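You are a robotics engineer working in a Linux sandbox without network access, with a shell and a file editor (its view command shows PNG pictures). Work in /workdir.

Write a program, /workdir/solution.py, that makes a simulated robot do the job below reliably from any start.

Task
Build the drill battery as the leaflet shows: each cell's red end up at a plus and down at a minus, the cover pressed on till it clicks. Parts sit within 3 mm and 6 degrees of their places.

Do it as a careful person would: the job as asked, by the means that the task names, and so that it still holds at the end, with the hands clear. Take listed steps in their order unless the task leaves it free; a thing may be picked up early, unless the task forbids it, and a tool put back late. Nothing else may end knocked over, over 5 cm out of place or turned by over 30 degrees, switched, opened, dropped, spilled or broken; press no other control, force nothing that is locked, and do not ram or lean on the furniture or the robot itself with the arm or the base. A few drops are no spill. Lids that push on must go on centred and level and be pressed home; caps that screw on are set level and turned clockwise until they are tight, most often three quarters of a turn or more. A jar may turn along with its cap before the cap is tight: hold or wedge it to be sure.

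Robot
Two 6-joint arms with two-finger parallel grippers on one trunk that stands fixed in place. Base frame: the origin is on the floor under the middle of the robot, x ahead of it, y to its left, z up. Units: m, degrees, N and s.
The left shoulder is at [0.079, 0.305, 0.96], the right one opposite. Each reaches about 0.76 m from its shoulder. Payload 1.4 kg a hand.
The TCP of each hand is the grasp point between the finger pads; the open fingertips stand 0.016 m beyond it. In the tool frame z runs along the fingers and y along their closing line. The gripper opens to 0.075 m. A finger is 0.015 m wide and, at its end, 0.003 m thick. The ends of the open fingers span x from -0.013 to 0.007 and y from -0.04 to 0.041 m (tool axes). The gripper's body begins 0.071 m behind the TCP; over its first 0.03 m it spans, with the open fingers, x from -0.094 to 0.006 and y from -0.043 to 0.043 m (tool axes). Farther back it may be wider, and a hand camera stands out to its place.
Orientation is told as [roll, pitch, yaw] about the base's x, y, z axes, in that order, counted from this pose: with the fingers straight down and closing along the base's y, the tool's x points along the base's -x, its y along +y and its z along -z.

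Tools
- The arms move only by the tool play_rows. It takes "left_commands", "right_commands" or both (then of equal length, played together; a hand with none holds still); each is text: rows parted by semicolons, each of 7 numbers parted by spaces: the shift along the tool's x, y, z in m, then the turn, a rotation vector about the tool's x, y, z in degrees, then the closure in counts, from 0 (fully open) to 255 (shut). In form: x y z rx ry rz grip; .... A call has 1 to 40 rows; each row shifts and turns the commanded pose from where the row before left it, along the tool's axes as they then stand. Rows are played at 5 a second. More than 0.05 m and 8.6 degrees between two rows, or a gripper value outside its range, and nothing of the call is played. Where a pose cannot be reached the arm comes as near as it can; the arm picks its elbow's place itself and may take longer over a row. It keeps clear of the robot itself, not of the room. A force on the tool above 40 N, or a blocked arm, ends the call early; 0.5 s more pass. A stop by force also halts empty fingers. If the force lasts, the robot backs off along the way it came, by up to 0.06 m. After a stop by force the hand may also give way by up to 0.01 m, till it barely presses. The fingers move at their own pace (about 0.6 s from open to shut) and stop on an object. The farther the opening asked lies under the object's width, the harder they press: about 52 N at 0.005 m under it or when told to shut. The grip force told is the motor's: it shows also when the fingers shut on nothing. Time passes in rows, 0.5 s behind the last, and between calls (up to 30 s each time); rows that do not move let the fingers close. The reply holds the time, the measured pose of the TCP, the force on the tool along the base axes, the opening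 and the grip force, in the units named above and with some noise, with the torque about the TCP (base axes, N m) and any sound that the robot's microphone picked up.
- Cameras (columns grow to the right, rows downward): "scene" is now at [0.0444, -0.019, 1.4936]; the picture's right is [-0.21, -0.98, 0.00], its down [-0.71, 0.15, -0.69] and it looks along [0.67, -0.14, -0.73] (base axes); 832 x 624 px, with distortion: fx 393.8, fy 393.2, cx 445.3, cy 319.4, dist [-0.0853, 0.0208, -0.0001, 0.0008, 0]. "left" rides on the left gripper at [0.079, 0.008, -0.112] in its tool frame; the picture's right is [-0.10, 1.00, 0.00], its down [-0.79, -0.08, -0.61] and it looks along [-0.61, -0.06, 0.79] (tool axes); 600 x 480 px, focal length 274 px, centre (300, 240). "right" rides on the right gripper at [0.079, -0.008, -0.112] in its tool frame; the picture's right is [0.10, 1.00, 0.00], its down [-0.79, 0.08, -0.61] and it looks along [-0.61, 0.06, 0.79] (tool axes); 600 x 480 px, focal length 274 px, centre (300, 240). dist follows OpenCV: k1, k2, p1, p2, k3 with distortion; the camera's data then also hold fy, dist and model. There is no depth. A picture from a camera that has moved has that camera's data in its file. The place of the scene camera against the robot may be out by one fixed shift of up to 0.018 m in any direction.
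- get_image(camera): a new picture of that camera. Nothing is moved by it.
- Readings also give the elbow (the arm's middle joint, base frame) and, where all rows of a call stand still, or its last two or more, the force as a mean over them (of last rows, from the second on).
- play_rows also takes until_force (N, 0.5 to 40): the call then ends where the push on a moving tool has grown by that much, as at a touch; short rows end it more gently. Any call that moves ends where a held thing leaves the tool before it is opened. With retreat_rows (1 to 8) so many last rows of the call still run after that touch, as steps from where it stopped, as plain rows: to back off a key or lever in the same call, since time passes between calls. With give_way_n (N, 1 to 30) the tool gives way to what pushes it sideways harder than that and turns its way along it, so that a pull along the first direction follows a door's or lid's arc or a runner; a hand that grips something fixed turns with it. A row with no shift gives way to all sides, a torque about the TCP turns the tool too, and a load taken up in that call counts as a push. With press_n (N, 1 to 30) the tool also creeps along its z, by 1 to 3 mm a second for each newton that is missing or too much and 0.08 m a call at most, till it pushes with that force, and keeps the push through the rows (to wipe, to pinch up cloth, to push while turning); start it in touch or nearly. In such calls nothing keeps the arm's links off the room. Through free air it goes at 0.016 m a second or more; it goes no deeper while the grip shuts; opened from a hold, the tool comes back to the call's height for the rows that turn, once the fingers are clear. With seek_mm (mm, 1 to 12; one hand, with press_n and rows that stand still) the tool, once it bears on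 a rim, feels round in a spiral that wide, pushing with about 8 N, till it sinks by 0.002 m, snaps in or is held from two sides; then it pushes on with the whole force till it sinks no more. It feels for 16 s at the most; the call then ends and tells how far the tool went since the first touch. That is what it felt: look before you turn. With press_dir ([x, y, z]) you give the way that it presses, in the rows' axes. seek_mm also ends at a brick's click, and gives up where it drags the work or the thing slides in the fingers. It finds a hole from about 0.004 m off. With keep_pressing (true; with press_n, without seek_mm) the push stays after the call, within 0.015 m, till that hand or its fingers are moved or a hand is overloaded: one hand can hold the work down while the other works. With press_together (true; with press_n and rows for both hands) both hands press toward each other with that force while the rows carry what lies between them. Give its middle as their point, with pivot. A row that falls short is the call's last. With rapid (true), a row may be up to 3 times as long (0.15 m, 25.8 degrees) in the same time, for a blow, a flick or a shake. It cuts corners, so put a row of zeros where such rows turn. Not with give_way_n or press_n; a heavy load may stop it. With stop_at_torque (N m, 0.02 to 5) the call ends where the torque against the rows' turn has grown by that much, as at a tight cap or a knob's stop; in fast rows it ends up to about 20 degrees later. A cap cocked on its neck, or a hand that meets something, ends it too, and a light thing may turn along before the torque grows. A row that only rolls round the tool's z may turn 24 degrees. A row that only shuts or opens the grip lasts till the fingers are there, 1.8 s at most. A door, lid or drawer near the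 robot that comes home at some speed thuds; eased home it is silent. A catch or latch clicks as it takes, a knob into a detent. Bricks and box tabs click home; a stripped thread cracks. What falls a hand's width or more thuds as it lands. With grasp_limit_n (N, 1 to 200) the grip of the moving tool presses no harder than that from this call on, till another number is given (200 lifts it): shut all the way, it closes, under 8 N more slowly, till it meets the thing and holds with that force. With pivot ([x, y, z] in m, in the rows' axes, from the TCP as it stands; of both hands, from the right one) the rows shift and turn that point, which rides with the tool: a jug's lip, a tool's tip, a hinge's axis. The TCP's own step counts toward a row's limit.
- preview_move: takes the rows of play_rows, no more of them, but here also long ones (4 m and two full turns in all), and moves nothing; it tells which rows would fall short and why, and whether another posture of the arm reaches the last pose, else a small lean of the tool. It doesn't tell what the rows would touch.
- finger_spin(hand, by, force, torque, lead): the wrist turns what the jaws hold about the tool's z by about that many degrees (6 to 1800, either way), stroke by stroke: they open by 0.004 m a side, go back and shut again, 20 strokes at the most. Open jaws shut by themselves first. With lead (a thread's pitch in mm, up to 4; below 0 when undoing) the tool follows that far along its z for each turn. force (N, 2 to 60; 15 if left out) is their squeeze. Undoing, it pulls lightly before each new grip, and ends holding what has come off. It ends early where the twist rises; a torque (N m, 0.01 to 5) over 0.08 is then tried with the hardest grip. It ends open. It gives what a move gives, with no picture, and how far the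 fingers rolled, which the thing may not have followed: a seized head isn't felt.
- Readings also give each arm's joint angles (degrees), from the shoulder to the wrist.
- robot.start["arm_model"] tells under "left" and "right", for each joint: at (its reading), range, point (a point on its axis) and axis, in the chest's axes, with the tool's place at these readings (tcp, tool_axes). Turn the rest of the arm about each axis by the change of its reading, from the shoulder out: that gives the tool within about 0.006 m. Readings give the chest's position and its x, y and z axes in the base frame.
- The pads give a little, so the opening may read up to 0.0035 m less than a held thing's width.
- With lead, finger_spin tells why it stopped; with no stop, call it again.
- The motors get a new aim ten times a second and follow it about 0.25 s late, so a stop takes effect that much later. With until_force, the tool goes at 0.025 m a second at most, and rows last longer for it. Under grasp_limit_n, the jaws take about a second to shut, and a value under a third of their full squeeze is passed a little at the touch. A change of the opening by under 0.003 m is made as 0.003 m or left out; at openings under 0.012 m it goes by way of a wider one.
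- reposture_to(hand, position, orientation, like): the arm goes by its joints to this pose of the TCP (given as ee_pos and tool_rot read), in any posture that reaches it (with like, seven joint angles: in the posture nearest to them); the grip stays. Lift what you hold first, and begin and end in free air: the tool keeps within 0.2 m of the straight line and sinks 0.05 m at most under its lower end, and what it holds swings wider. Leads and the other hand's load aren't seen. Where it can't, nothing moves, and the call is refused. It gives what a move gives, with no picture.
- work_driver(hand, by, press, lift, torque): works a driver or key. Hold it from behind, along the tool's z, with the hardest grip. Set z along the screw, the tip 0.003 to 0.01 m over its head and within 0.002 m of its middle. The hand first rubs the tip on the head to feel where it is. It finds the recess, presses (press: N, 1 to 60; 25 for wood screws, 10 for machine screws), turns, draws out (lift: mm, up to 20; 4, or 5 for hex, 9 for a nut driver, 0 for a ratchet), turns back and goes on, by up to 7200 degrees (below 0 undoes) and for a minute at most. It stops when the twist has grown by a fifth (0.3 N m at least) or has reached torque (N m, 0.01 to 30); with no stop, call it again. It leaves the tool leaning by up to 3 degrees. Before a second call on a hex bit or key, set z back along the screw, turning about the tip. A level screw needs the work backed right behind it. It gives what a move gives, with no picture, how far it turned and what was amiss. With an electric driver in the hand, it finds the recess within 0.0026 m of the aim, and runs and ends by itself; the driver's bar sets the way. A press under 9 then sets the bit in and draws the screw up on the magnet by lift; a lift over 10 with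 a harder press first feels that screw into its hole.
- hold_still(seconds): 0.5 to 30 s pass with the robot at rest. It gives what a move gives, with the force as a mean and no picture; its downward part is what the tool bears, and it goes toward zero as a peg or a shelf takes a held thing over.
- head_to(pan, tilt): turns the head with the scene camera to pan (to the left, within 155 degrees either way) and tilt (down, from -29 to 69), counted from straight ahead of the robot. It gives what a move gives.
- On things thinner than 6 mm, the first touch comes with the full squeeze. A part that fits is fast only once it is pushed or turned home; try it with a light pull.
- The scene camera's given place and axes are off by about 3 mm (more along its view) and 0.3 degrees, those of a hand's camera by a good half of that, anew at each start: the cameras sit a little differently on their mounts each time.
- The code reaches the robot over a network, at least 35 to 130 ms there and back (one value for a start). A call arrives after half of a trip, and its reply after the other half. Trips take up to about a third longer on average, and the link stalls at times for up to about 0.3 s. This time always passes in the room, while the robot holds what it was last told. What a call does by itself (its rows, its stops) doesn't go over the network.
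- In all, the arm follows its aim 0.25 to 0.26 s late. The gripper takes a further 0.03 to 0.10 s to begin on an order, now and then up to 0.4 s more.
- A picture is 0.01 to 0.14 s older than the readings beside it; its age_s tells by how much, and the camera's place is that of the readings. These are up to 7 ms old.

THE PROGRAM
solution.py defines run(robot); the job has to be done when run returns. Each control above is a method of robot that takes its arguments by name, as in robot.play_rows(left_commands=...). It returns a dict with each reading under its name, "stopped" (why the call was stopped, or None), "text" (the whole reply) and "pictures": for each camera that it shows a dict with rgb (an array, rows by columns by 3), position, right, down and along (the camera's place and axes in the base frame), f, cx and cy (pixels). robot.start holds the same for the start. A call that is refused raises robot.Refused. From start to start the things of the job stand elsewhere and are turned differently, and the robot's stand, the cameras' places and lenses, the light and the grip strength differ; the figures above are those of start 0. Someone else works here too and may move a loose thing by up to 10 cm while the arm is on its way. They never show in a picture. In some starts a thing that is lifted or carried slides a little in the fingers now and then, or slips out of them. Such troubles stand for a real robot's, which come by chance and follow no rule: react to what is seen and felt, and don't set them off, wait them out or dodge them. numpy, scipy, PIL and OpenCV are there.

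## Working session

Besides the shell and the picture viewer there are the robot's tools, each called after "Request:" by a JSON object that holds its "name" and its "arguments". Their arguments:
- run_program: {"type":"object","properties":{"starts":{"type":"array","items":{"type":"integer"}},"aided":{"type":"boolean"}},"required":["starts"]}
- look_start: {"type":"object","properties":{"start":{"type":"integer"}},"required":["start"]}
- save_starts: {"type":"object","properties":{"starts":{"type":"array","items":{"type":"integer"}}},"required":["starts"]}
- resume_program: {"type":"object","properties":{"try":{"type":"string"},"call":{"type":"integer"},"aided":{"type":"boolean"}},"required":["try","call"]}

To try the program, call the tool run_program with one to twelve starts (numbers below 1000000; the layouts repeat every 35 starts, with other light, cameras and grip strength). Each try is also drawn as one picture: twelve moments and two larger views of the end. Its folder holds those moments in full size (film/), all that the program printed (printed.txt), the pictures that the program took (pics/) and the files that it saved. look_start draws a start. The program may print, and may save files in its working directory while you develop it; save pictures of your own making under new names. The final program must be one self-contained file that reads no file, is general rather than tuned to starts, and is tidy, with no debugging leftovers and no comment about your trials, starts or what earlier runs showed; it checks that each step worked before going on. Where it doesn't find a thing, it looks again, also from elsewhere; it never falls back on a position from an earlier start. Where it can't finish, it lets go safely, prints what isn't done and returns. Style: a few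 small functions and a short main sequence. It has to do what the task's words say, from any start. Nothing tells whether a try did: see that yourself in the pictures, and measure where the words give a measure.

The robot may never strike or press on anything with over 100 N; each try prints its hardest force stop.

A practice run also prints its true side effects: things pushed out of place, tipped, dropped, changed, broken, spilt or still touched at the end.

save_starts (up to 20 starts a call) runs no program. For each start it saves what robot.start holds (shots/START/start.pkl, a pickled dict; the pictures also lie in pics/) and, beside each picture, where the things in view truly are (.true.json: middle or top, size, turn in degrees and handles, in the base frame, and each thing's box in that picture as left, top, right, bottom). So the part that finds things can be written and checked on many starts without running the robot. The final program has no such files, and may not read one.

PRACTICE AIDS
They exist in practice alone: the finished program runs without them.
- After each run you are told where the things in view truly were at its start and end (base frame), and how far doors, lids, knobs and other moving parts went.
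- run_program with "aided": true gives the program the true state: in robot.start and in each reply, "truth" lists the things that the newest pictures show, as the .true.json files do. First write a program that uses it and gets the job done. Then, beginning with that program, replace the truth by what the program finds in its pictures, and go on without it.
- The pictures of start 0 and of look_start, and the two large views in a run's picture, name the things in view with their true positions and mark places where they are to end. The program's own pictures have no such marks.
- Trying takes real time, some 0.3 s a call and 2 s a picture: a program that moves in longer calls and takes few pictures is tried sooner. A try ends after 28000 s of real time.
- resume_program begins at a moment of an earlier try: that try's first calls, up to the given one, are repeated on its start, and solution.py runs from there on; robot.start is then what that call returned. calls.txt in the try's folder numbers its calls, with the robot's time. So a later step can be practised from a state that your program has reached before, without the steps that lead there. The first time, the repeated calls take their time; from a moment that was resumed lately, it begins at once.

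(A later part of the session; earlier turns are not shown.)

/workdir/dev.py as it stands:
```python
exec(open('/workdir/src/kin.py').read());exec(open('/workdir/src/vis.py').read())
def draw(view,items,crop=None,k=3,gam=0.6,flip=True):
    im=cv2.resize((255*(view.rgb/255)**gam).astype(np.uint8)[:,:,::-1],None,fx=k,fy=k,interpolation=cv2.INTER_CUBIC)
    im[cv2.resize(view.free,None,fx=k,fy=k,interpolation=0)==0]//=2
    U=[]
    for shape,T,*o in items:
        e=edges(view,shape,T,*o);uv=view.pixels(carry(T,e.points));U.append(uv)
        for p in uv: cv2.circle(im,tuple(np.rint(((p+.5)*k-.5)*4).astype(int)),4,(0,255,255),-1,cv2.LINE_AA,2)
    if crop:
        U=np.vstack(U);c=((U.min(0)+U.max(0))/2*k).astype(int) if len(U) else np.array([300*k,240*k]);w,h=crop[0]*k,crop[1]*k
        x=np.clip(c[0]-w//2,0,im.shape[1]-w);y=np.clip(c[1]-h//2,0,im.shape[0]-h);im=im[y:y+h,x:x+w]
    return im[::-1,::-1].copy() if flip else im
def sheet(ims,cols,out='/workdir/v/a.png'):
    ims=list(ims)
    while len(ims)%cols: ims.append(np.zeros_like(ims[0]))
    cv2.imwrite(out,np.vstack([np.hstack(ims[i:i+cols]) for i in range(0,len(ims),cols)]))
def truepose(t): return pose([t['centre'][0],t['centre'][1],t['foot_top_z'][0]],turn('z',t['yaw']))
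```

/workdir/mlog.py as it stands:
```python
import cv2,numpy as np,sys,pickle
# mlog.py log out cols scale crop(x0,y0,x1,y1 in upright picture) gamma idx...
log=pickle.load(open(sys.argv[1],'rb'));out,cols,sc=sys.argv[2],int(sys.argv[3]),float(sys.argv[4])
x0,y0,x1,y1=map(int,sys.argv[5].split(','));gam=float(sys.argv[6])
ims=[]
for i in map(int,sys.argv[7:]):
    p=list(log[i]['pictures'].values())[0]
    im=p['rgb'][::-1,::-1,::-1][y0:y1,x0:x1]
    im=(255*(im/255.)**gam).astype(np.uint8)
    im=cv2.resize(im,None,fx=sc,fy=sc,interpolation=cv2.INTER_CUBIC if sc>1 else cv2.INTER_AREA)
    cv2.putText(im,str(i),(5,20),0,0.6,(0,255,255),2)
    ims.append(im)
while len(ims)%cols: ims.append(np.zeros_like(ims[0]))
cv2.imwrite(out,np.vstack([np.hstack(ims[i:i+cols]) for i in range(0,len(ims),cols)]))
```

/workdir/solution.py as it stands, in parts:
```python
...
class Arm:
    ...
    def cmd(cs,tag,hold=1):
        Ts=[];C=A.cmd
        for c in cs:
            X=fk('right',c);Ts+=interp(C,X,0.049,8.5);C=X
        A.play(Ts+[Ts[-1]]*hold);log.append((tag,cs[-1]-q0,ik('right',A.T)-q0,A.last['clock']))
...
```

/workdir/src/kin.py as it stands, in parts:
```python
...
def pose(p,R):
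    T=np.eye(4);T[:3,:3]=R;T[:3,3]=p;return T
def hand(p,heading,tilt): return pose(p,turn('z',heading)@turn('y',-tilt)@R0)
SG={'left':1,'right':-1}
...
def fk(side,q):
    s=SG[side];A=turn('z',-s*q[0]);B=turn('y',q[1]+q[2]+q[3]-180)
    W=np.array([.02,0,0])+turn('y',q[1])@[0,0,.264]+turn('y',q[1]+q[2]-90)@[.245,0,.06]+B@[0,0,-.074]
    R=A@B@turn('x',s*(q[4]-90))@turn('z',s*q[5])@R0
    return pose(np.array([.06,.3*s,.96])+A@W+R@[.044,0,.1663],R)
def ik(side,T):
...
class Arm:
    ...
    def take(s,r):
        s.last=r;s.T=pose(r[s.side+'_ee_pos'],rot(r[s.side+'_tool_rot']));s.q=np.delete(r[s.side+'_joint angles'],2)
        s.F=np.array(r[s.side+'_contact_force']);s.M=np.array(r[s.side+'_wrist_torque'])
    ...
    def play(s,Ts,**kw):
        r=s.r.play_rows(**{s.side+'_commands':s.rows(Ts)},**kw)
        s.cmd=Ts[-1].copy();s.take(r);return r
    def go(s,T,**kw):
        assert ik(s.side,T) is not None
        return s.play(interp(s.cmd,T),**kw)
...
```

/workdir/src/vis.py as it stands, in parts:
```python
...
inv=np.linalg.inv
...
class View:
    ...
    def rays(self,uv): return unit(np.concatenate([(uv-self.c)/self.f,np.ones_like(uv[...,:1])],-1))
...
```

Request:
{"name": "run_program", "arguments": {"starts": [0,3,7]}}

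```text
start 0: the program ran to its end; ended at 52 s after 45 calls; force stops 0; side effects: none; picture: runs/006_start0/film.png
truly, at the start (base frame, m): battery case middle [0.506, -0.1, 0.771], turned 85.0 degrees; battery cell middle [0.534, 0.181, 0.765], turned 86.0 degrees; battery cell middle [0.531, 0.126, 0.765], turned 86.0 degrees; battery cell middle [0.527, 0.071, 0.765], turned 86.0 degrees; battery cell middle [0.53, 0.261, 0.761], turned -23.0 degrees; battery cell middle [0.656, 0.057, 0.761], turned 54.0 degrees; battery cell middle [0.555, -0.353, 0.765], turned 99.0 degrees; battery cell middle [0.614, -0.344, 0.765], turned 99.0 degrees; battery cell middle [0.623, -0.398, 0.765], turned 99.0 degrees; link board middle [0.425, 0.192, 0.765], turned 65.0 degrees; battery cover middle [0.451, -0.348, 0.77], turned 85.0 degrees; small grindstone middle [0.49, 0.625, 0.748], turned -90.0 degrees; hand crank middle [0.59, 0.561, 0.79], turned 90.0 degrees; cell block middle [0.593, -0.403, 0.748], turned -81.0 degrees; cell block middle [0.56, 0.124, 0.748], turned -94.0 degrees; peg block middle [0.59, 0.65, 0.758], turned -90.0 degrees
truly, at the end (base frame, m): battery case middle [0.506, -0.1, 0.771], turned 85.0 degrees; battery cell middle [0.534, 0.181, 0.765], turned 86.0 degrees; battery cell middle [0.531, 0.126, 0.765], turned 86.0 degrees; battery cell middle [0.527, 0.071, 0.765], turned 86.0 degrees; battery cell middle [0.53, 0.261, 0.761], turned -23.0 degrees; battery cell middle [0.656, 0.057, 0.761], turned 54.0 degrees; link board middle [0.425, 0.192, 0.765], turned 65.0 degrees; battery cover middle [0.451, -0.348, 0.77], turned 85.0 degrees; cell block middle [0.56, 0.124, 0.748], turned -94.0 degrees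; leaflet middle [0.785, -0.087, 0.873], turned -90.0 degrees; cell block middle [0.593, -0.403, 0.748], turned -81.0 degrees; small grindstone middle [0.49, 0.625, 0.748], turned -90.0 degrees; hand crank middle [0.59, 0.561, 0.79], turned 90.0 degrees; tool rest middle [0.59, 0.642, 0.786], turned -90.0 degrees; peg block middle [0.59, 0.65, 0.758], turned -90.0 degrees
85]
down       q [0.54 0.41 0.38 0.53 0.7  0.75] lag [-0.32 -1.39 -0.96 -1.11 -0.88 -0.93]
down       q [0.53 0.38 0.39 0.56 0.69 0.73] lag [-0.39 -1.44 -1.05 -1.22 -0.95 -0.99]
down       q [0.49 0.32 0.35 0.5  0.64 0.43] lag [-0.43 -1.46 -1.09 -1.24 -0.98 -0.77]
down       q [0.47 0.31 0.34 0.49 0.63 0.42] lag [-0.49 -1.53 -1.16 -1.31 -1.05 -0.84]
down       q [0.47 0.29 0.31 0.48 0.63 0.41] lag [-0.57 -1.59 -1.21 -1.38 -1.13 -0.91]
down       q [0.29 0.17 0.33 0.52 0.65 0.25] lag [-0.47 -1.55 -1.31 -1.5  -1.23 -0.83]
down       q [0.29 0.15 0.3  0.51 0.64 0.25] lag [-0.55 -1.61 -1.36 -1.57 -1.3  -0.91]
down       q [-0.02 -0.01  0.2   0.31 -0.   -0.02] lag [-0.32 -1.53 -1.34 -1.45 -0.74 -0.72]
rep0.6     q [ 0.12 -0.39  0.67  0.27 -0.1  -0.33] lag [0.38 2.09 0.63 1.03 1.   1.23]
rep1.5     q [ 0.27 -0.56  0.2  -0.23 -0.17 -0.  ] lag [0.23 2.26 1.1  1.53 1.07 0.9 ]
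rep0.6     q [ 0.3  -0.48  0.18 -0.16  0.31 -0.07] lag [0.2  2.18 1.12 1.46 0.59 0.97]
rep1.5     q [ 0.32 -0.86 -0.02 -0.26 -0.19 -0.04] lag [0.18 2.56 1.32 1.56 1.09 0.94]
rep0.6     q [ 0.12 -0.41  0.44  0.16 -0.09  0.13] lag [0.38 2.11 0.86 1.14 0.99 0.77]
rep1.5     q [ 0.49 -0.15  0.84  0.39  0.11  0.1 ] lag [0.01 1.85 0.46 0.91 0.79 0.8 ]
pulse0.1   q [ 0.54 -0.27  0.92  0.37  0.26  0.24] lag [-0.05  0.11 -0.08  0.01 -0.15 -0.14]
pulse0.2   q [ 0.55 -0.21  1.24  0.54  0.21  0.16] lag [-0.01 -0.06 -0.32 -0.16  0.04  0.08]
pulse0.3   q [ 0.63 -0.2   1.25  0.54  0.24  0.23] lag [-0.08 -0.   -0.01  0.   -0.03 -0.07]
pulse0.4   q [ 0.69 -0.18  1.33  0.59  0.33  0.2 ] lag [-0.06 -0.02 -0.09 -0.06 -0.08  0.03]
pulse0.5   q [ 0.82 -0.16  2.13  0.97  0.42  0.24] lag [-0.13 -0.02 -0.8  -0.37 -0.09 -0.04]
pulse0.3   q [ 0.8  -0.23  2.02  0.83  0.4   0.22] lag [0.03 0.06 0.11 0.14 0.02 0.02]
pulse0.2   q [ 0.83 -0.26  2.27  0.9   0.4   0.26] lag [-0.04  0.03 -0.24 -0.08 -0.   -0.04]
pulse2-0.1 q [ 0.83 -0.26  2.27  0.9   0.4   0.26] lag [ 0. -0.  0. -0.  0.  0.]
pulse2-0.2 q [ 0.88 -0.42  2.3   0.9   0.37  0.21] lag [-0.05  0.16 -0.03  0.    0.03  0.04]
pulse2-0.3 q [ 0.84 -0.51  2.38  0.97  0.31  0.08] lag [ 0.04  0.09 -0.08 -0.07  0.06  0.13]
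pulse2-0.4 q [ 0.68 -0.79  2.23  0.7   0.29 -0.14] lag [0.16 0.27 0.15 0.27 0.02 0.23]
pulse2-0.5 q [ 0.5  -1.28  2.13  0.5   0.18 -0.57] lag [0.18 0.49 0.1  0.2  0.11 0.43]
pulse2-0.3 q [ 0.46 -1.35  2.14  0.48  0.12 -0.71] lag [ 0.05  0.07 -0.01  0.02  0.06  0.13]
pulse2-0.2 q [ 0.42 -1.37  2.14  0.5   0.14 -0.66] lag [ 0.04  0.02  0.   -0.01 -0.02 -0.05]

start 3: the program ran to its end; ended at 53 s after 45 calls; force stops 0; side effects: none; picture: runs/006_start3/film.png
truly, at the start (base frame, m): battery case middle [0.584, -0.016, 0.771], turned 111.0 degrees; battery cell middle [0.483, 0.317, 0.761], turned 49.0 degrees; battery cell middle [0.514, 0.195, 0.765], turned 91.0 degrees; battery cell middle [0.515, 0.14, 0.765], turned 91.0 degrees; battery cell middle [0.742, 0.233, 0.761], turned -146.0 degrees; battery cell middle [0.642, 0.124, 0.761], turned -64.0 degrees; battery cell middle [0.494, -0.282, 0.765], turned 81.0 degrees; battery cell middle [0.388, -0.301, 0.761], turned 80.0 degrees; battery cell middle [0.477, -0.391, 0.765], turned 81.0 degrees; battery cell middle [0.545, -0.346, 0.765], turned 81.0 degrees; link board middle [0.427, 0.064, 0.765], turned 80.0 degrees; battery cover middle [0.42, -0.153, 0.77], turned -95.0 degrees; cell block middle [0.515, -0.341, 0.748], turned -99.0 degrees; small grindstone middle [0.49, 0.675, 0.748], turned -90.0 degrees; hand crank middle [0.59, 0.611, 0.79], turned 90.0 degrees; cell block middle [0.544, 0.196, 0.748], turned -89.0 degrees
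truly, at the end (base frame, m): battery case middle [0.584, -0.016, 0.771], turned 111.0 degrees; battery cell middle [0.483, 0.317, 0.761], turned 49.0 degrees; battery cell middle [0.514, 0.195, 0.765], turned 91.0 degrees; battery cell middle [0.515, 0.14, 0.765], turned 91.0 degrees; battery cell middle [0.742, 0.233, 0.761], turned -146.0 degrees; battery cell middle [0.642, 0.124, 0.761], turned -64.0 degrees; battery cell middle [0.494, -0.282, 0.765], turned 81.0 degrees; battery cell middle [0.388, -0.301, 0.761], turned 80.0 degrees; battery cell middle [0.554, -0.292, 0.765], turned 81.0 degrees; battery cell middle [0.545, -0.346, 0.765], turned 81.0 degrees; link board middle [0.427, 0.064, 0.765], turned 80.0 degrees; battery cover middle [0.42, -0.153, 0.77], turned -95.0 degrees; cell block middle [0.515, -0.341, 0.748], turned -99.0 degrees; cell block middle [0.544, 0.196, 0.748], turned -89.0 degrees; leaflet middle [0.784, -0.065, 0.873], turned -90.0 degrees; small grindstone middle [0.49, 0.675, 0.748], turned -90.0 degrees
   q [0.53 0.44 0.73 0.75 0.6  0.55] lag [-0.31 -1.42 -1.31 -1.33 -0.78 -0.73]
down       q [0.48 0.43 0.71 0.75 0.48 0.51] lag [-0.34 -1.49 -1.37 -1.41 -0.74 -0.77]
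down       q [0.47 0.42 0.67 0.72 0.47 0.51] lag [-0.41 -1.56 -1.41 -1.46 -0.81 -0.85]
down       q [0.47 0.4  0.64 0.71 0.53 0.41] lag [-0.49 -1.62 -1.46 -1.53 -0.95 -0.83]
down       q [0.43 0.45 0.61 0.64 0.51 0.37] lag [-0.53 -1.75 -1.51 -1.54 -1.01 -0.87]
down       q [ 0.33 -0.22  0.14 -0.07  0.56  0.41] lag [-0.51 -1.16 -1.12 -0.91 -1.14 -0.99]
down       q [ 0.25 -0.23  0.09 -0.1   0.52  0.33] lag [-0.51 -1.23 -1.15 -0.96 -1.18 -0.99]
down       q [ 0.25 -0.18  0.22  0.06  0.53  0.32] lag [-0.59 -1.36 -1.36 -1.2  -1.27 -1.06]
rep0.6     q [ 0.1  -0.37  0.24  0.    0.11  0.1 ] lag [0.4  2.07 1.06 1.3  0.79 0.8 ]
rep1.5     q [ 0.35 -0.06  0.61 -0.13 -0.16 -0.03] lag [0.15 1.76 0.69 1.43 1.06 0.93]
rep0.6     q [ 0.12 -0.15  0.04 -0.31 -0.   -0.15] lag [0.38 1.85 1.26 1.61 0.9  1.05]
rep1.5     q [ 0.26 -0.29  0.57  0.16 -0.1  -0.11] lag [0.24 1.99 0.73 1.14 1.   1.01]
rep0.6     q [ 0.26 -0.26  0.74  0.49  0.2   0.07] lag [0.24 1.96 0.56 0.81 0.7  0.83]
rep1.5     q [ 0.33 -0.13  0.73  0.26  0.04 -0.05] lag [0.17 1.83 0.57 1.04 0.86 0.95]
pulse0.1   q [ 0.29 -0.06  1.68  0.94  0.01 -0.08] lag [ 0.05 -0.07 -0.94 -0.68  0.03  0.04]
pulse0.2   q [ 0.22 -0.09  1.99  1.07  0.01 -0.05] lag [ 0.07  0.02 -0.31 -0.13 -0.   -0.03]
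pulse0.3   q [ 0.24 -0.14  2.11  1.05  0.01 -0.03] lag [-0.02  0.06 -0.13  0.01  0.   -0.02]
pulse0.4   q [ 0.22 -0.13  2.13  1.06  0.   -0.04] lag [ 0.01 -0.01 -0.02 -0.01  0.    0.01]
pulse0.5   q [ 0.26 -0.08  2.49  1.37  0.02 -0.  ] lag [-0.04 -0.05 -0.36 -0.31 -0.02 -0.04]
pulse0.3   q [ 0.36 -0.06  2.91  1.56  0.01 -0.  ] lag [-0.09 -0.03 -0.42 -0.19  0.01  0.  ]
pulse0.2   q [ 0.43 -0.14  2.89  1.63 -0.01 -0.03] lag [-0.07  0.09  0.02 -0.07  0.01  0.03]
pulse2-0.1 q [ 0.45 -0.3   2.95  1.64  0.09 -0.01] lag [-0.02  0.16 -0.06 -0.01 -0.1  -0.02]
pulse2-0.2 q [ 0.4  -0.72  2.88  1.6   0.05 -0.04] lag [0.05 0.42 0.06 0.04 0.04 0.03]
pulse2-0.3 q [ 0.36 -1.16  2.44  1.19  0.01 -0.07] lag [0.04 0.44 0.44 0.4  0.04 0.03]
pulse2-0.4 q [ 0.34 -1.62  2.38  1.   -0.03 -0.08] lag [0.02 0.46 0.06 0.19 0.04 0.01]
pulse2-0.5 q [ 0.02 -2.19  2.08  0.77 -0.04 -0.55] lag [0.32 0.57 0.3  0.23 0.02 0.47]
pulse2-0.3 q [-0.08 -2.67  1.84  0.51  0.03 -0.54] lag [ 0.11  0.48  0.24  0.26 -0.08 -0.  ]
pulse2-0.2 q [-0.21 -3.18  1.57  0.24  0.   -0.56] lag [0.12 0.5  0.27 0.27 0.03 0.01]

start 7: the program ran to its end; ended at 51 s after 45 calls; force stops 0; side effects: none; picture: runs/006_start7/film.png
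truly, at the start (base frame, m): battery case middle [0.491, 0.067, 0.771], turned -70.0 degrees; battery cell middle [0.43, 0.373, 0.761], turned 160.0 degrees; battery cell middle [0.425, 0.28, 0.765], turned 90.0 degrees; battery cell middle [0.425, 0.225, 0.765], turned 90.0 degrees; battery cell middle [0.668, 0.305, 0.761], turned 25.0 degrees; battery cell middle [0.567, 0.286, 0.761], turned -163.0 degrees; battery cell middle [0.411, -0.206, 0.765], turned 98.0 degrees; battery cell middle [0.419, -0.26, 0.765], turned 98.0 degrees; battery cell middle [0.426, -0.315, 0.765], turned 98.0 degrees; battery cell middle [0.47, -0.198, 0.765], turned 98.0 degrees; battery cell middle [0.566, -0.219, 0.761], turned -58.0 degrees; link board middle [0.33, 0.172, 0.765], turned 111.0 degrees; battery cover middle [0.318, -0.158, 0.77], turned -81.0 degrees; cell block middle [0.448, -0.256, 0.748], turned -82.0 degrees; cell block middle [0.455, 0.28, 0.748], turned -90.0 degrees; hand crank middle [0.49, 0.711, 0.79], turned 90.0 degrees
truly, at the end (base frame, m): battery case middle [0.491, 0.067, 0.771], turned -70.0 degrees; battery cell middle [0.43, 0.373, 0.761], turned 160.0 degrees; battery cell middle [0.425, 0.28, 0.765], turned 90.0 degrees; battery cell middle [0.425, 0.225, 0.765], turned 90.0 degrees; battery cell middle [0.668, 0.305, 0.761], turned 25.0 degrees; battery cell middle [0.567, 0.286, 0.761], turned -163.0 degrees; battery cell middle [0.411, -0.206, 0.765], turned 98.0 degrees; battery cell middle [0.419, -0.26, 0.765], turned 98.0 degrees; battery cell middle [0.426, -0.315, 0.765], turned 98.0 degrees; battery cell middle [0.47, -0.198, 0.765], turned 98.0 degrees; battery cell middle [0.566, -0.219, 0.761], turned -58.0 degrees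; link board middle [0.33, 0.172, 0.765], turned 111.0 degrees; battery cover middle [0.318, -0.158, 0.77], turned -81.0 degrees; cell block middle [0.448, -0.256, 0.748], turned -82.0 degrees; leaflet middle [0.669, 0.028, 0.873], turned -90.0 degrees; cell block middle [0.455, 0.28, 0.748], turned -90.0 degrees
0.51 0.28 0.77 0.66 0.57 0.55] lag [-0.29 -1.26 -1.35 -1.24 -0.75 -0.73]
down       q [0.5  0.27 0.73 0.63 0.57 0.54] lag [-0.36 -1.33 -1.39 -1.29 -0.83 -0.8 ]
down       q [0.46 0.26 0.71 0.63 0.51 0.41] lag [-0.4  -1.4  -1.45 -1.37 -0.85 -0.75]
down       q [0.44 0.27 0.75 0.66 0.5  0.39] lag [-0.46 -1.49 -1.57 -1.48 -0.92 -0.81]
down       q [0.37 0.22 0.67 0.53 0.4  0.42] lag [-0.47 -1.52 -1.57 -1.43 -0.9  -0.92]
down       q [0.36 0.21 0.63 0.5  0.4  0.42] lag [-0.54 -1.59 -1.61 -1.48 -0.98 -1.  ]
down       q [0.19 0.28 0.7  0.5  0.33 0.26] lag [-0.45 -1.74 -1.76 -1.56 -0.99 -0.92]
down       q [ 0.17  0.19  0.46  0.15  0.28 -0.02] lag [-0.51 -1.73 -1.6  -1.29 -1.02 -0.72]
rep0.6     q [ 0.15 -0.39  0.51  0.2  -0.16 -0.03] lag [0.35 2.09 0.79 1.1  1.06 0.93]
rep1.5     q [ 0.34 -0.05  0.57  0.13 -0.21  0.04] lag [0.16 1.75 0.73 1.17 1.11 0.86]
rep0.6     q [ 0.03 -0.05  0.6   0.26 -0.19 -0.15] lag [0.47 1.75 0.7  1.04 1.09 1.05]
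rep1.5     q [ 0.22  0.2   1.03  0.24 -0.31 -0.15] lag [0.28 1.5  0.27 1.06 1.21 1.05]
rep0.6     q [-0.05  0.23  0.88  0.36 -0.22 -0.22] lag [0.55 1.47 0.42 0.94 1.12 1.12]
rep1.5     q [ 0.2  -0.11  0.64 -0.03 -0.39 -0.08] lag [0.3  1.81 0.66 1.33 1.29 0.98]
pulse0.1   q [ 0.22 -0.13  0.7  -0.05 -0.28 -0.05] lag [-0.03  0.02 -0.06  0.02 -0.11 -0.03]
pulse0.2   q [ 0.19 -0.12  1.    0.03 -0.3  -0.07] lag [ 0.03 -0.01 -0.29 -0.08  0.02  0.02]
pulse0.3   q [ 0.22 -0.07  1.17  0.06 -0.3  -0.04] lag [-0.03 -0.04 -0.17 -0.03 -0.   -0.03]
pulse0.4   q [ 0.21 -0.05  1.6   0.27 -0.31 -0.05] lag [ 0.01 -0.02 -0.43 -0.21  0.01  0.  ]
pulse0.5   q [ 0.26 -0.04  1.94  0.5  -0.34 -0.09] lag [-0.05 -0.01 -0.34 -0.23  0.03  0.04]
pulse0.3   q [ 0.26 -0.07  1.99  0.48 -0.34 -0.09] lag [ 0.    0.03 -0.05  0.02  0.01 -0.  ]
pulse0.2   q [ 0.23 -0.09  2.13  0.44 -0.37 -0.12] lag [ 0.04  0.02 -0.14  0.04  0.02  0.03]
pulse2-0.1 q [ 0.28 -0.1   2.13  0.44 -0.32 -0.25] lag [-0.06  0.    0.01  0.01 -0.04  0.13]
pulse2-0.2 q [ 0.27 -0.22  2.15  0.38 -0.28 -0.35] lag [ 0.02  0.12 -0.02  0.06 -0.04  0.1 ]
pulse2-0.3 q [ 0.14 -0.52  2.08  0.22 -0.39 -0.55] lag [0.13 0.3  0.07 0.16 0.11 0.2 ]
pulse2-0.4 q [ 0.2  -0.65  2.12  0.18 -0.29 -0.77] lag [-0.06  0.13 -0.04  0.04 -0.1   0.22]
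pulse2-0.5 q [-0.07 -0.71  2.08  0.11 -0.65 -0.92] lag [0.27 0.06 0.04 0.07 0.37 0.15]
pulse2-0.3 q [-0.16 -0.82  2.07  0.13 -0.97 -1.19] lag [ 0.09  0.11  0.01 -0.01  0.31  0.27]
pulse2-0.2 q [-0.14 -0.92  2.01  0.07 -1.   -1.27] lag [-0.02  0.1   0.06  0.06  0.03  0.07]
```

```bash
cd /workdir; ls -d runs/* | tail -3; cat $(ls -d runs/* | tail -1)/printed.txt | cut -c1-110
```

```text
runs/006_start0
runs/006_start3
runs/006_start7
[28.4421 34.2914 90.7896 29.9585 91.454   3.1203]
in         q [ 0.13 -0.29  0.45  0.36 -0.43 -0.23] lag [0.37 1.99 0.85 0.94 1.33 1.13]
up         q [ 0.14 -0.32  0.38  0.31 -0.29 -0.14] lag [0.44 2.1  1.   1.07 1.27 1.12]
up         q [ 0.15 -0.3   0.39  0.3  -0.24 -0.04] lag [0.51 2.16 1.07 1.16 1.3  1.1 ]
up         q [ 0.22 -0.3   0.41  0.39  0.23  0.11] lag [0.52 2.24 1.13 1.15 0.91 1.03]
up         q [ 0.29 -0.25  0.49  0.42  0.26  0.18] lag [0.53 2.27 1.13 1.2  0.96 1.04]
up         q [ 0.41 -0.11  0.49  0.39  0.32  0.28] lag [0.49 2.21 1.21 1.31 0.98 1.02]
up         q [ 0.47 -0.1   0.51  0.39  0.34  0.34] lag [0.51 2.28 1.27 1.39 1.04 1.04]
up         q [ 0.49 -0.08  0.52  0.38  0.35  0.36] lag [0.57 2.34 1.34 1.48 1.11 1.1 ]
up         q [0.52 0.46 0.94 0.66 0.4  0.83] lag [0.62 1.88 1.   1.28 1.14 0.71]
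up         q [0.76 0.55 1.24 0.94 0.72 0.86] lag [0.46 1.87 0.78 1.08 0.9  0.76]
up         q [0.76 0.57 1.25 0.93 0.73 0.87] lag [0.54 1.93 0.85 1.17 0.97 0.83]
relax      q [0.67 0.5  1.18 0.85 0.58 0.78] lag [ 0.13  0.3  -0.38 -0.05  0.22  0.02]
down       q [0.54 0.37 1.04 0.74 0.52 0.66] lag [ 0.   -1.03 -1.3  -1.   -0.38 -0.52]
down       q [0.53 0.35 1.01 0.73 0.51 0.66] lag [-0.07 -1.09 -1.35 -1.07 -0.45 -0.6 ]
down       q [0.51 0.3  0.83 0.7  0.56 0.73] lag [-0.13 -1.12 -1.25 -1.12 -0.58 -0.75]
down       q [0.49 0.28 0.78 0.66 0.54 0.71] lag [-0.19 -1.18 -1.28 -1.16 -0.64 -0.81]
down       q [0.51 0.28 0.77 0.66 0.57 0.55] lag [-0.29 -1.26 -1.35 -1.24 -0.75 -0.73]
down       q [0.5  0.27 0.73 0.63 0.57 0.54] lag [-0.36 -1.33 -1.39 -1.29 -0.83 -0.8 ]
down       q [0.46 0.26 0.71 0.63 0.51 0.41] lag [-0.4  -1.4  -1.45 -1.37 -0.85 -0.75]
down       q [0.44 0.27 0.75 0.66 0.5  0.39] lag [-0.46 -1.49 -1.57 -1.48 -0.92 -0.81]
down       q [0.37 0.22 0.67 0.53 0.4  0.42] lag [-0.47 -1.52 -1.57 -1.43 -0.9  -0.92]
down       q [0.36 0.21 0.63 0.5  0.4  0.42] lag [-0.54 -1.59 -1.61 -1.48 -0.98 -1.  ]
down       q [0.19 0.28 0.7  0.5  0.33 0.26] lag [-0.45 -1.74 -1.76 -1.56 -0.99 -0.92]
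down       q [ 0.17  0.19  0.46  0.15  0.28 -0.02] lag [-0.51 -1.73 -1.6  -1.29 -1.02 -0.72]
rep0.6     q [ 0.15 -0.39  0.51  0.2  -0.16 -0.03] lag [0.35 2.09 0.79 1.1  1.06 0.93]
rep1.5     q [ 0.34 -0.05  0.57  0.13 -0.21  0.04] lag [0.16 1.75 0.73 1.17 1.11 0.86]
rep0.6     q [ 0.03 -0.05  0.6   0.26 -0.19 -0.15] lag [0.47 1.75 0.7  1.04 1.09 1.05]
rep1.5     q [ 0.22  0.2   1.03  0.24 -0.31 -0.15] lag [0.28 1.5  0.27 1.06 1.21 1.05]
rep0.6     q [-0.05  0.23  0.88  0.36 -0.22 -0.22] lag [0.55 1.47 0.42 0.94 1.12 1.12]
rep1.5     q [ 0.2  -0.11  0.64 -0.03 -0.39 -0.08] lag [0.3  1.81 0.66 1.33 1.29 0.98]
pulse0.1   q [ 0.22 -0.13  0.7  -0.05 -0.28 -0.05] lag [-0.03  0.02 -0.06  0.02 -0.11 -0.03]
pulse0.2   q [ 0.19 -0.12  1.    0.03 -0.3  -0.07] lag [ 0.03 -0.01 -0.29 -0.08  0.02  0.02]
pulse0.3   q [ 0.22 -0.07  1.17  0.06 -0.3  -0.04] lag [-0.03 -0.04 -0.17 -0.03 -0.   -0.03]
pulse0.4   q [ 0.21 -0.05  1.6   0.27 -0.31 -0.05] lag [ 0.01 -0.02 -0.43 -0.21  0.01  0.  ]
pulse0.5   q [ 0.26 -0.04  1.94  0.5  -0.34 -0.09] lag [-0.05 -0.01 -0.34 -0.23  0.03  0.04]
pulse0.3   q [ 0.26 -0.07  1.99  0.48 -0.34 -0.09] lag [ 0.    0.03 -0.05  0.02  0.01 -0.  ]
pulse0.2   q [ 0.23 -0.09  2.13  0.44 -0.37 -0.12] lag [ 0.04  0.02 -0.14  0.04  0.02  0.03]
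pulse2-0.1 q [ 0.28 -0.1   2.13  0.44 -0.32 -0.25] lag [-0.06  0.    0.01  0.01 -0.04  0.13]
pulse2-0.2 q [ 0.27 -0.22  2.15  0.38 -0.28 -0.35] lag [ 0.02  0.12 -0.02  0.06 -0.04  0.1 ]
pulse2-0.3 q [ 0.14 -0.52  2.08  0.22 -0.39 -0.55] lag [0.13 0.3  0.07 0.16 0.11 0.2 ]
pulse2-0.4 q [ 0.2  -0.65  2.12  0.18 -0.29 -0.77] lag [-0.06  0.13 -0.04  0.04 -0.1   0.22]
pulse2-0.5 q [-0.07 -0.71  2.08  0.11 -0.65 -0.92] lag [0.27 0.06 0.04 0.07 0.37 0.15]
pulse2-0.3 q [-0.16 -0.82  2.07  0.13 -0.97 -1.19] lag [ 0.09  0.11  0.01 -0.01  0.31  0.27]
pulse2-0.2 q [-0.14 -0.92  2.01  0.07 -1.   -1.27] lag [-0.02  0.1   0.06  0.06  0.03  0.07]
```

```bash
cd /workdir; cat src/kin.py > solution.py; cat >> solution.py <<'E'
def run(robot):
    log=[];dat=[]
    L=Arm(robot,'left');R=Arm(robot,'right')
    def pic(A,tag,cam=None):
        A.take(robot.hold_still(seconds=0.5))
        r=robot.get_image(camera=cam or A.side);r['tag']=tag;r['T']=A.T;r['q']=A.q;r['side']=cam or A.side;r['w']=A.last[A.side+'_width'];r['last']=A.last;log.append(r)
        dat.append((A.side,A.cmd.copy(),A.T.copy(),A.F,A.M,A.last[A.side+'_mean force']))
    for A in(L,R):
        A.go(hand([0.45,0.3*SG[A.side],1.05],0,75))
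        for g in(0,85,170,255):
            A.g=g;A.play([A.cmd]*3);pic(A,'g%d'%g)
        A.g=0
    L.go(hand([0.36,0.10,0.90],-90,40));R.go(hand([0.40,-0.07,0.86],0,10));pic(R,'side','left')
    R.go(hand([0.40,-0.07,0.86],90,10));pic(R,'front','left')
    R.go(hand([0.3,-0.3,0.9],0,10));L.go(hand([0.3,0.35,0.9],0,10))
    T=[t for t in robot.start['truth']]
    c=np.array([t for t in T if t['name']=='battery case'][0]['centre'])
    for A,p,h,tilt in((L,(0.371,0.359),10,10),(R,(0.414,-0.244),10,25),(L,(0.333,0.171),-20,0)):
        A.g=60
        A.go(hand([*p,0.84],h,tilt));pic(A,'hover')
        A.go(hand([*p,0.81],h,tilt));pic(A,'near')
        X=hand([*p,0.777],h,tilt);A.go(X)
        A.go(pose(A.cmd[:3,3]+X[:3,3]-A.T[:3,3],X[:3,:3]));pic(A,'at');K=A.cmd.copy()
        A.g=255;A.play([A.cmd]);pic(A,'shut')
        A.go(hand([*p,0.86],h,tilt));pic(A,'up')
        A.go(hand([c[0],c[1],0.86],-30*SG[A.side],tilt+5))
        A.go(hand([c[0],c[1],0.825],-30*SG[A.side],tilt+5));pic(A,'case')
        A.go(hand([c[0],c[1],0.86],-30*SG[A.side],tilt+5))
        A.go(hand([*p,0.86],h,tilt));A.go(K);A.g=60;A.play([A.cmd]);A.go(hand([*p,0.86],h,tilt));pic(A,'back')
    pickle.dump((log),open('log.pkl','wb'));pickle.dump(dat,open('dat.pkl','wb'))
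E
```

```text
(no output)
```

Request:
{"name": "run_program", "arguments": {"starts": [18], "aided": true}}

```text
start 18: the program ran to its end; ended at 113 s after 116 calls; force stops 0; side effects: none; picture: runs/007_start18/film.png
truly, at the start (base frame, m): battery case middle [0.384, -0.053, 0.771], turned -85.0 degrees; battery cell middle [0.371, 0.359, 0.761], turned 129.0 degrees; battery cell middle [0.341, 0.225, 0.765], turned 82.0 degrees; battery cell middle [0.333, 0.171, 0.765], turned 82.0 degrees; battery cell middle [0.457, 0.35, 0.761], turned -77.0 degrees; battery cell middle [0.486, 0.177, 0.761], turned 93.0 degrees; battery cell middle [0.414, -0.244, 0.765], turned 89.0 degrees; battery cell middle [0.329, -0.288, 0.761], turned -131.0 degrees; battery cell middle [0.412, -0.354, 0.765], turned 89.0 degrees; battery cell middle [0.474, -0.244, 0.765], turned 89.0 degrees; battery cell middle [0.473, -0.299, 0.765], turned 89.0 degrees; link board middle [0.256, 0.268, 0.765], turned 92.0 degrees; battery cover middle [0.271, -0.092, 0.77], turned 111.0 degrees; cell block middle [0.443, -0.299, 0.748], turned -91.0 degrees; cell block middle [0.371, 0.221, 0.748], turned -98.0 degrees; hand crank middle [0.44, 0.661, 0.79], turned 90.0 degrees
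truly, at the end (base frame, m): battery case middle [0.384, -0.053, 0.771], turned -85.0 degrees; battery cell middle [0.375, 0.362, 0.761], turned 131.0 degrees; battery cell middle [0.34, 0.223, 0.765], turned 82.0 degrees; battery cell middle [0.34, 0.167, 0.766], turned 85.0 degrees; battery cell middle [0.457, 0.35, 0.761], turned -77.0 degrees; battery cell middle [0.486, 0.177, 0.761], turned 93.0 degrees; battery cell middle [0.409, -0.237, 0.766], turned 116.0 degrees; battery cell middle [0.329, -0.288, 0.761], turned -131.0 degrees; battery cell middle [0.411, -0.354, 0.765], turned 91.0 degrees; battery cell middle [0.469, -0.243, 0.765], turned 91.0 degrees; battery cell middle [0.47, -0.298, 0.765], turned 91.0 degrees; link board middle [0.256, 0.268, 0.765], turned 92.0 degrees; battery cover middle [0.271, -0.092, 0.77], turned 111.0 degrees; cell block middle [0.44, -0.299, 0.748], turned -89.0 degrees; cell block middle [0.37, 0.219, 0.748], turned -98.0 degrees; leaflet middle [0.626, -0.037, 0.873], turned -91.0 degrees
```

```bash
cd /workdir; D=$(ls -d runs/* | tail -1); python3 mlog.py $D/log.pkl v/a.png 3 1 0,0,600,400 0.6 0 2 3 4 5 7 8 9 ; python3 mlog.py $D/log.pkl v/b.png 7 1.1 180,120,420,380 0.8 $(seq 10 30)
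python3 - <<E
from dev import *
dat=pickle.load(open('$D/dat.pkl','rb'))
X=[];Y=[]
for side,C,T,F,M,Fm in dat:
    q=ik(side,T);c=ik(side,C)
    J=np.array([np.r_[(fk(side,q+d*1e-4)[:3,3]-fk(side,q)[:3,3]),Rot.from_matrix(fk(side,q+d*1e-4)[:3,:3]@fk(side,q)[:3,:3].T).as_rotvec()]/np.radians(1e-4) for d in np.eye(6)])
    X.append(np.radians(q-c));Y.append(J@np.r_[Fm,M])
X=np.array(X);Y=np.array(Y)
for j in range(6):
    k=np.polyfit(X[:,j],Y[:,j],1);print(j,k,np.degrees(np.std(Y[:,j]-np.polyval(k,X[:,j]))/k[0]))
log=pickle.load(open('$D/log.pkl','rb'))
print([(r['tag'],r['w'],r['last'][r['side']+'_finger_force']) for r in log])
print([t for r in log for t in r['truth'] if t['name']=='leaflet'][:1])
E
```

```text
0 [42.1885 -0.0798] 0.3077264090393497
1 [13.7165 -0.0321] 3.455008851249808
2 [75.7734  0.27  ] 0.7235513184437258
3 [-8.5555  0.3262] -6.260588567273201
4 [-1.0966  0.0193] -6.975104904235218
5 [8.7665 0.004 ] 0.4696670339218435
[('g0', 0.075, 0.0), ('g85', 0.05, 0.0), ('g170', 0.0251, 0.1), ('g255', 0.0, 45.9), ('g0', 0.075, 0.0), ('g85', 0.05, 0.0), ('g170', 0.0251, 0.0), ('g255', 0.0, 46.0), ('side', 0.0747, 0.0), ('front', 0.0747, 0.1), ('hover', 0.057, 0.0), ('near', 0.057, 0.1), ('at', 0.057, 0.0), ('shut', 0.0211, 59.9), ('up', 0.0211, 59.9), ('case', 0.0211, 59.8), ('back', 0.057, 0.1), ('hover', 0.0578, 0.0), ('near', 0.0578, 0.0), ('at', 0.0578, 0.1), ('shut', 0.0211, 59.9), ('up', 0.0211, 60.2), ('case', 0.0211, 60.1), ('back', 0.0568, 0.1), ('hover', 0.057, 0.0), ('near', 0.057, 0.1), ('at', 0.057, 0.1), ('shut', 0.0209, 60.2), ('up', 0.0209, 60.0), ('case', 0.0209, 59.8), ('back', 0.0568, 0.0)]
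[{'name': 'leaflet', 'centre': [0.626, -0.037, 0.873], 'size': [0.42, 0.193, 0.265], 'yaw': -91.0, 'tilt': 0, 'foot_top_z': [0.74, 1.005]}]
```

View /workdir/v/a.png

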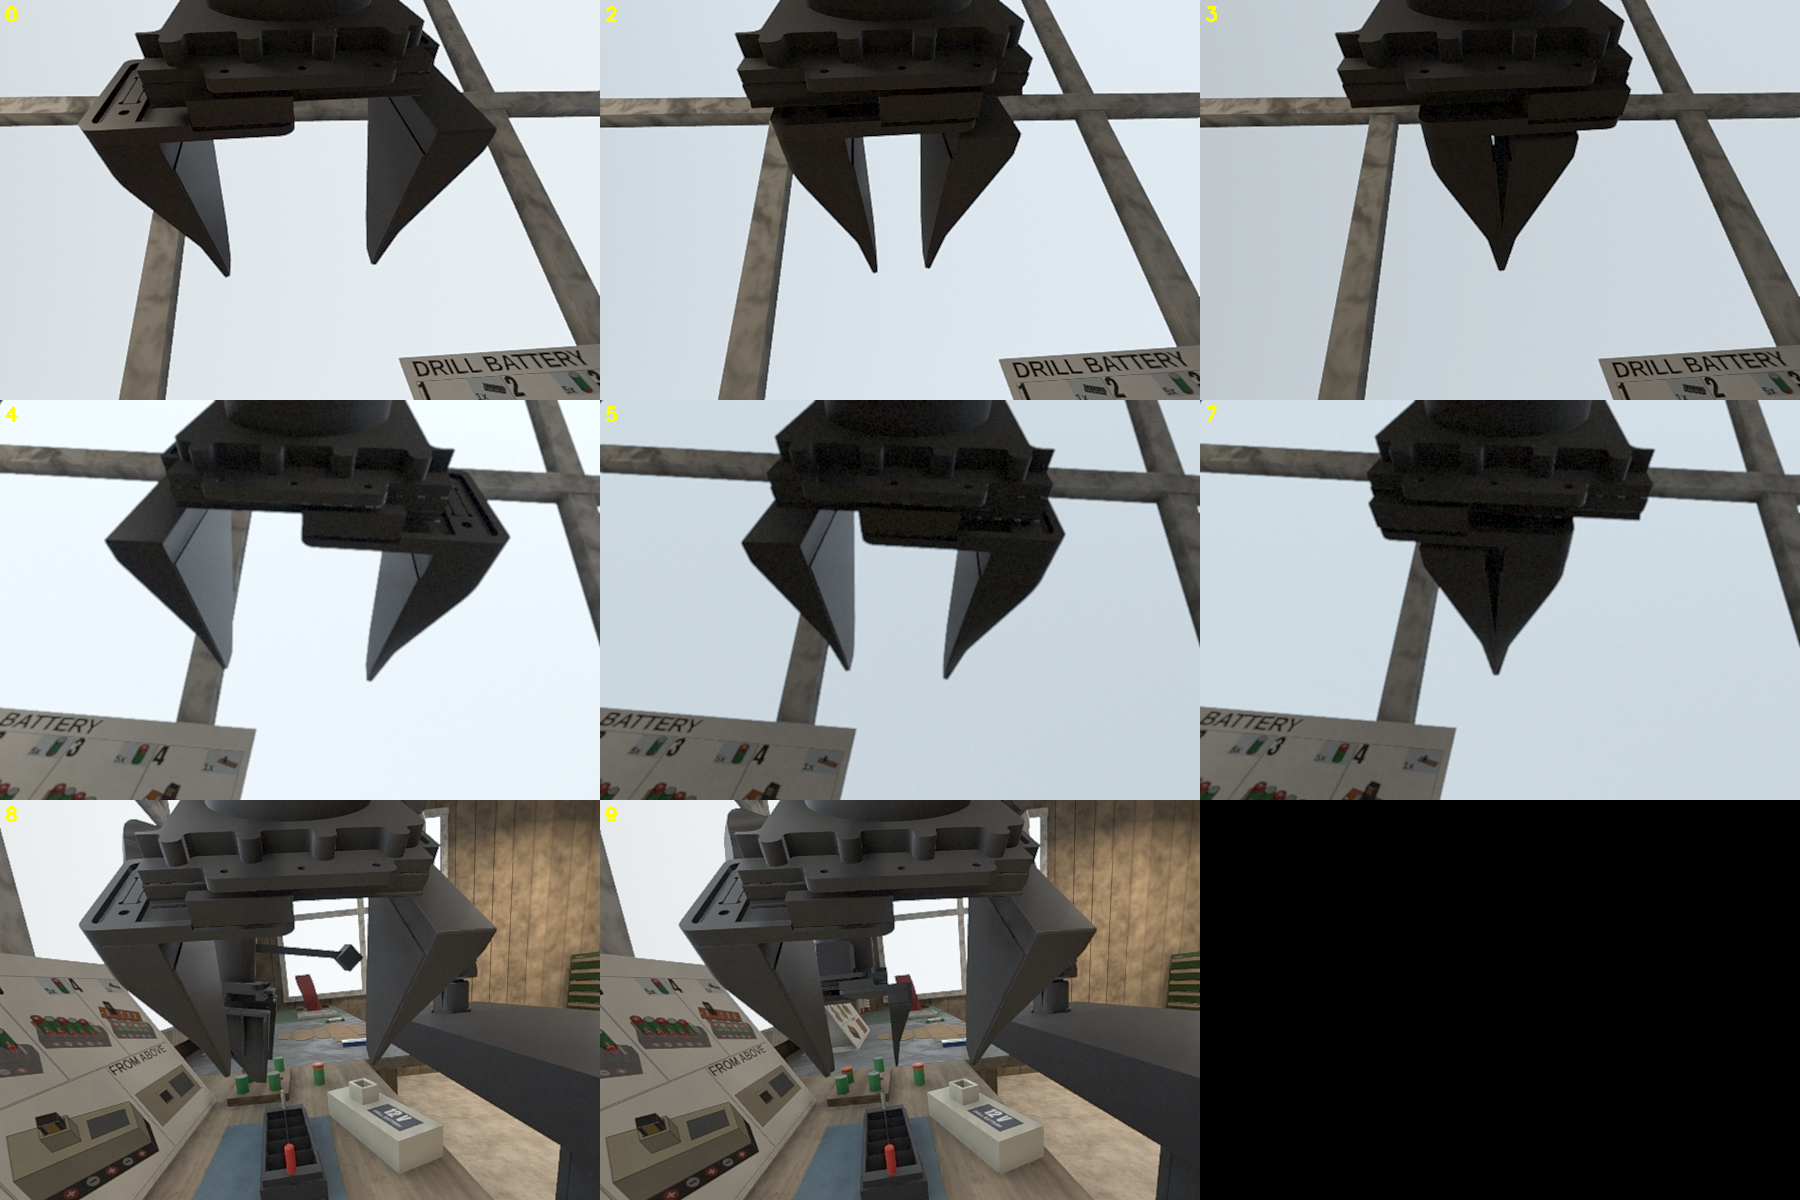

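View /workdir/v/b.png

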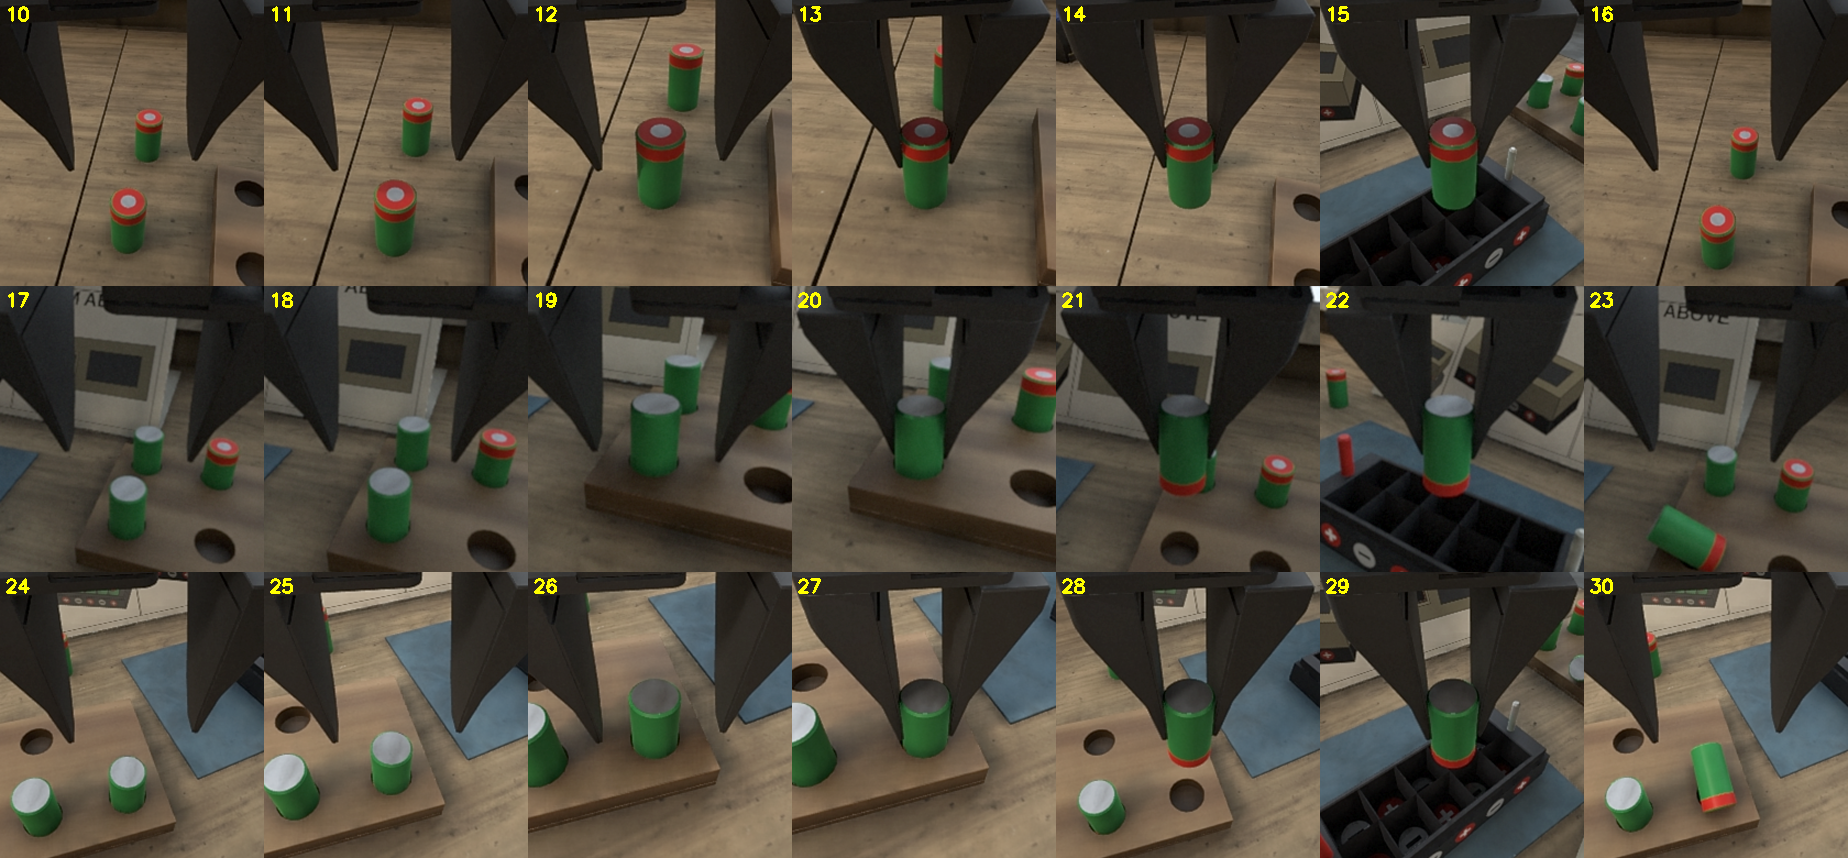

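```bash
cd /workdir; python3 - <<'E'
from dev import *
import re
def jac(side,q): return np.array([np.r_[(fk(side,q+d*1e-4)[:3,3]-fk(side,q)[:3,3]),Rot.from_matrix(fk(side,q+d*1e-4)[:3,:3]@fk(side,q)[:3,:3].T).as_rotvec()]/np.radians(1e-4) for d in np.eye(6)])
dat=pickle.load(open('runs/007_start18/dat.pkl','rb'))
for side,C,T,F,M,Fm in dat[::3]:
    q=ik(side,T);print(side,(q-ik(side,C)).round(2),np.degrees(jac(side,q)@np.r_[Fm,M]/[80,80,80,10,10,10]).round(2))
X=[];Y=[];q=ik('right',hand([0.45,-0.10,0.87],25,15))
for l in open('runs/004_start0/printed.txt'):
    if l.startswith('ax'):
        a=[np.array(x.split(),float) for x in re.findall(r'\[([^\]]*)\]',l)]
        X.append(np.radians(a[2]));Y.append(jac('right',q)@np.r_[a[3],a[4]])
X=np.array(X);Y=np.array(Y)
for j in range(6):
    k=np.polyfit(X[:,j],Y[:,j],1);print(j,k,np.degrees(np.std(Y[:,j]-np.polyval(k,X[:,j]))/k[0]))
log=pickle.load(open('runs/007_start18/log.pkl','rb'))
v=View(log[4]['pictures']['right']);E=inv(log[4]['T'])@v.pose
for nm,s,a,b in (('A',1,(106,141),(142,143)),('tip',1,(226,268),(250,270)),('far',1,(231,253),(254,255)),('farup',1,(233,108),(255,110)),('crotch',1,(163,144),(200,146)),('Ar',-1,(509,137),(464,135)),('knee',-1,(474,192),(435,188)),('tipr',-1,(370,280),(346,279)),('farr',-1,(369,262),(345,260))):
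    ra,rb=[E[:3,:3]@v.rays(np.array([599,479.])-p) for p in(a,b)]
    best=None
    for sg in(1,-1):
        t=np.linalg.lstsq(np.c_[ra,-rb],[0,sg*0.0125,0],rcond=None)[0]
        if t[0]>0: P=E[:3,3]+ra*t[0];print(nm,(P*1000).round(1),round(abs(P[1])*1000-37.5,1))
E
```

```text
left [-0.19  0.96 -1.15  1.58 -0.58 -0.76] [-0.55 -0.46 -1.3  -5.09  1.54 -0.8 ]
left [-0.16  0.96 -0.86  0.99 -0.65 -0.77] [-0.35 -0.37 -1.06 -3.99  0.97 -0.9 ]
right [ 0.41  0.11 -0.62  1.11  1.03  0.62] [ 0.15 -0.43 -1.17 -4.64 -0.44  0.55]
right [-0.31 -0.87  0.87 -0.94  0.95  0.81] [-0.29  0.42  1.33  7.77  0.87  1.7 ]
left [ 0.21 -0.93  0.18  1.48 -0.77 -0.49] [-0.02 -0.01  0.9   6.36 -0.28 -0.1 ]
left [ 0.05 -0.68 -1.62  1.89 -1.02 -0.37] [-0.09 -0.84 -0.6  -0.79 -0.13 -0.35]
right [ 0.25 -1.16 -0.83  1.29 -0.2   0.86] [-0.02 -0.95 -0.98 -2.64 -0.41  0.55]
right [ 0.05  1.05  1.18 -0.92 -0.44  0.31] [ 0.02  0.99  0.94  1.65 -0.5   0.27]
left [-0.36 -1.06  0.92 -1.07 -0.12 -0.96] [-0.04  0.63  1.94  9.91  0.44 -0.78]
left [-0.51 -1.38 -0.1   1.58 -0.01 -1.11] [-0.19 -0.59  0.64  6.61  0.97 -0.77]
left [-0.03  1.03  0.85 -1.2   0.74  0.57] [ 0.15  0.62  0.44 -1.27 -0.49  0.65]
0 [48.5476 -0.0003] 0.2736138309473786
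1 [-32.9431   0.2782] -1.734932339817722
2 [125.8146   0.0298] 0.2826982021631091
3 [-81.5094   0.7003] -0.790886621223661
4 [-4.5481 -0.0873] -1.6043719722506322
5 [ 9.7544 -0.0149] 0.1988493335322048
A [  4.8  63.9 -60.6] 26.4
tip [ 9.7 36.4  7.3] -1.1
far [ 0.1 36.3  7.7] -1.2
farup [-67.6  43.5 -36.4] 6.0
crotch [  4.8  44.2 -60.7] 6.7
Ar [  3.2 -61.2 -68.7] 23.7
knee [  8.  -58.4 -51.8] 20.9
tipr [  5.8 -38.2  13.7] 0.7
farr [ -1.5 -36.9   7.8] -0.6
```

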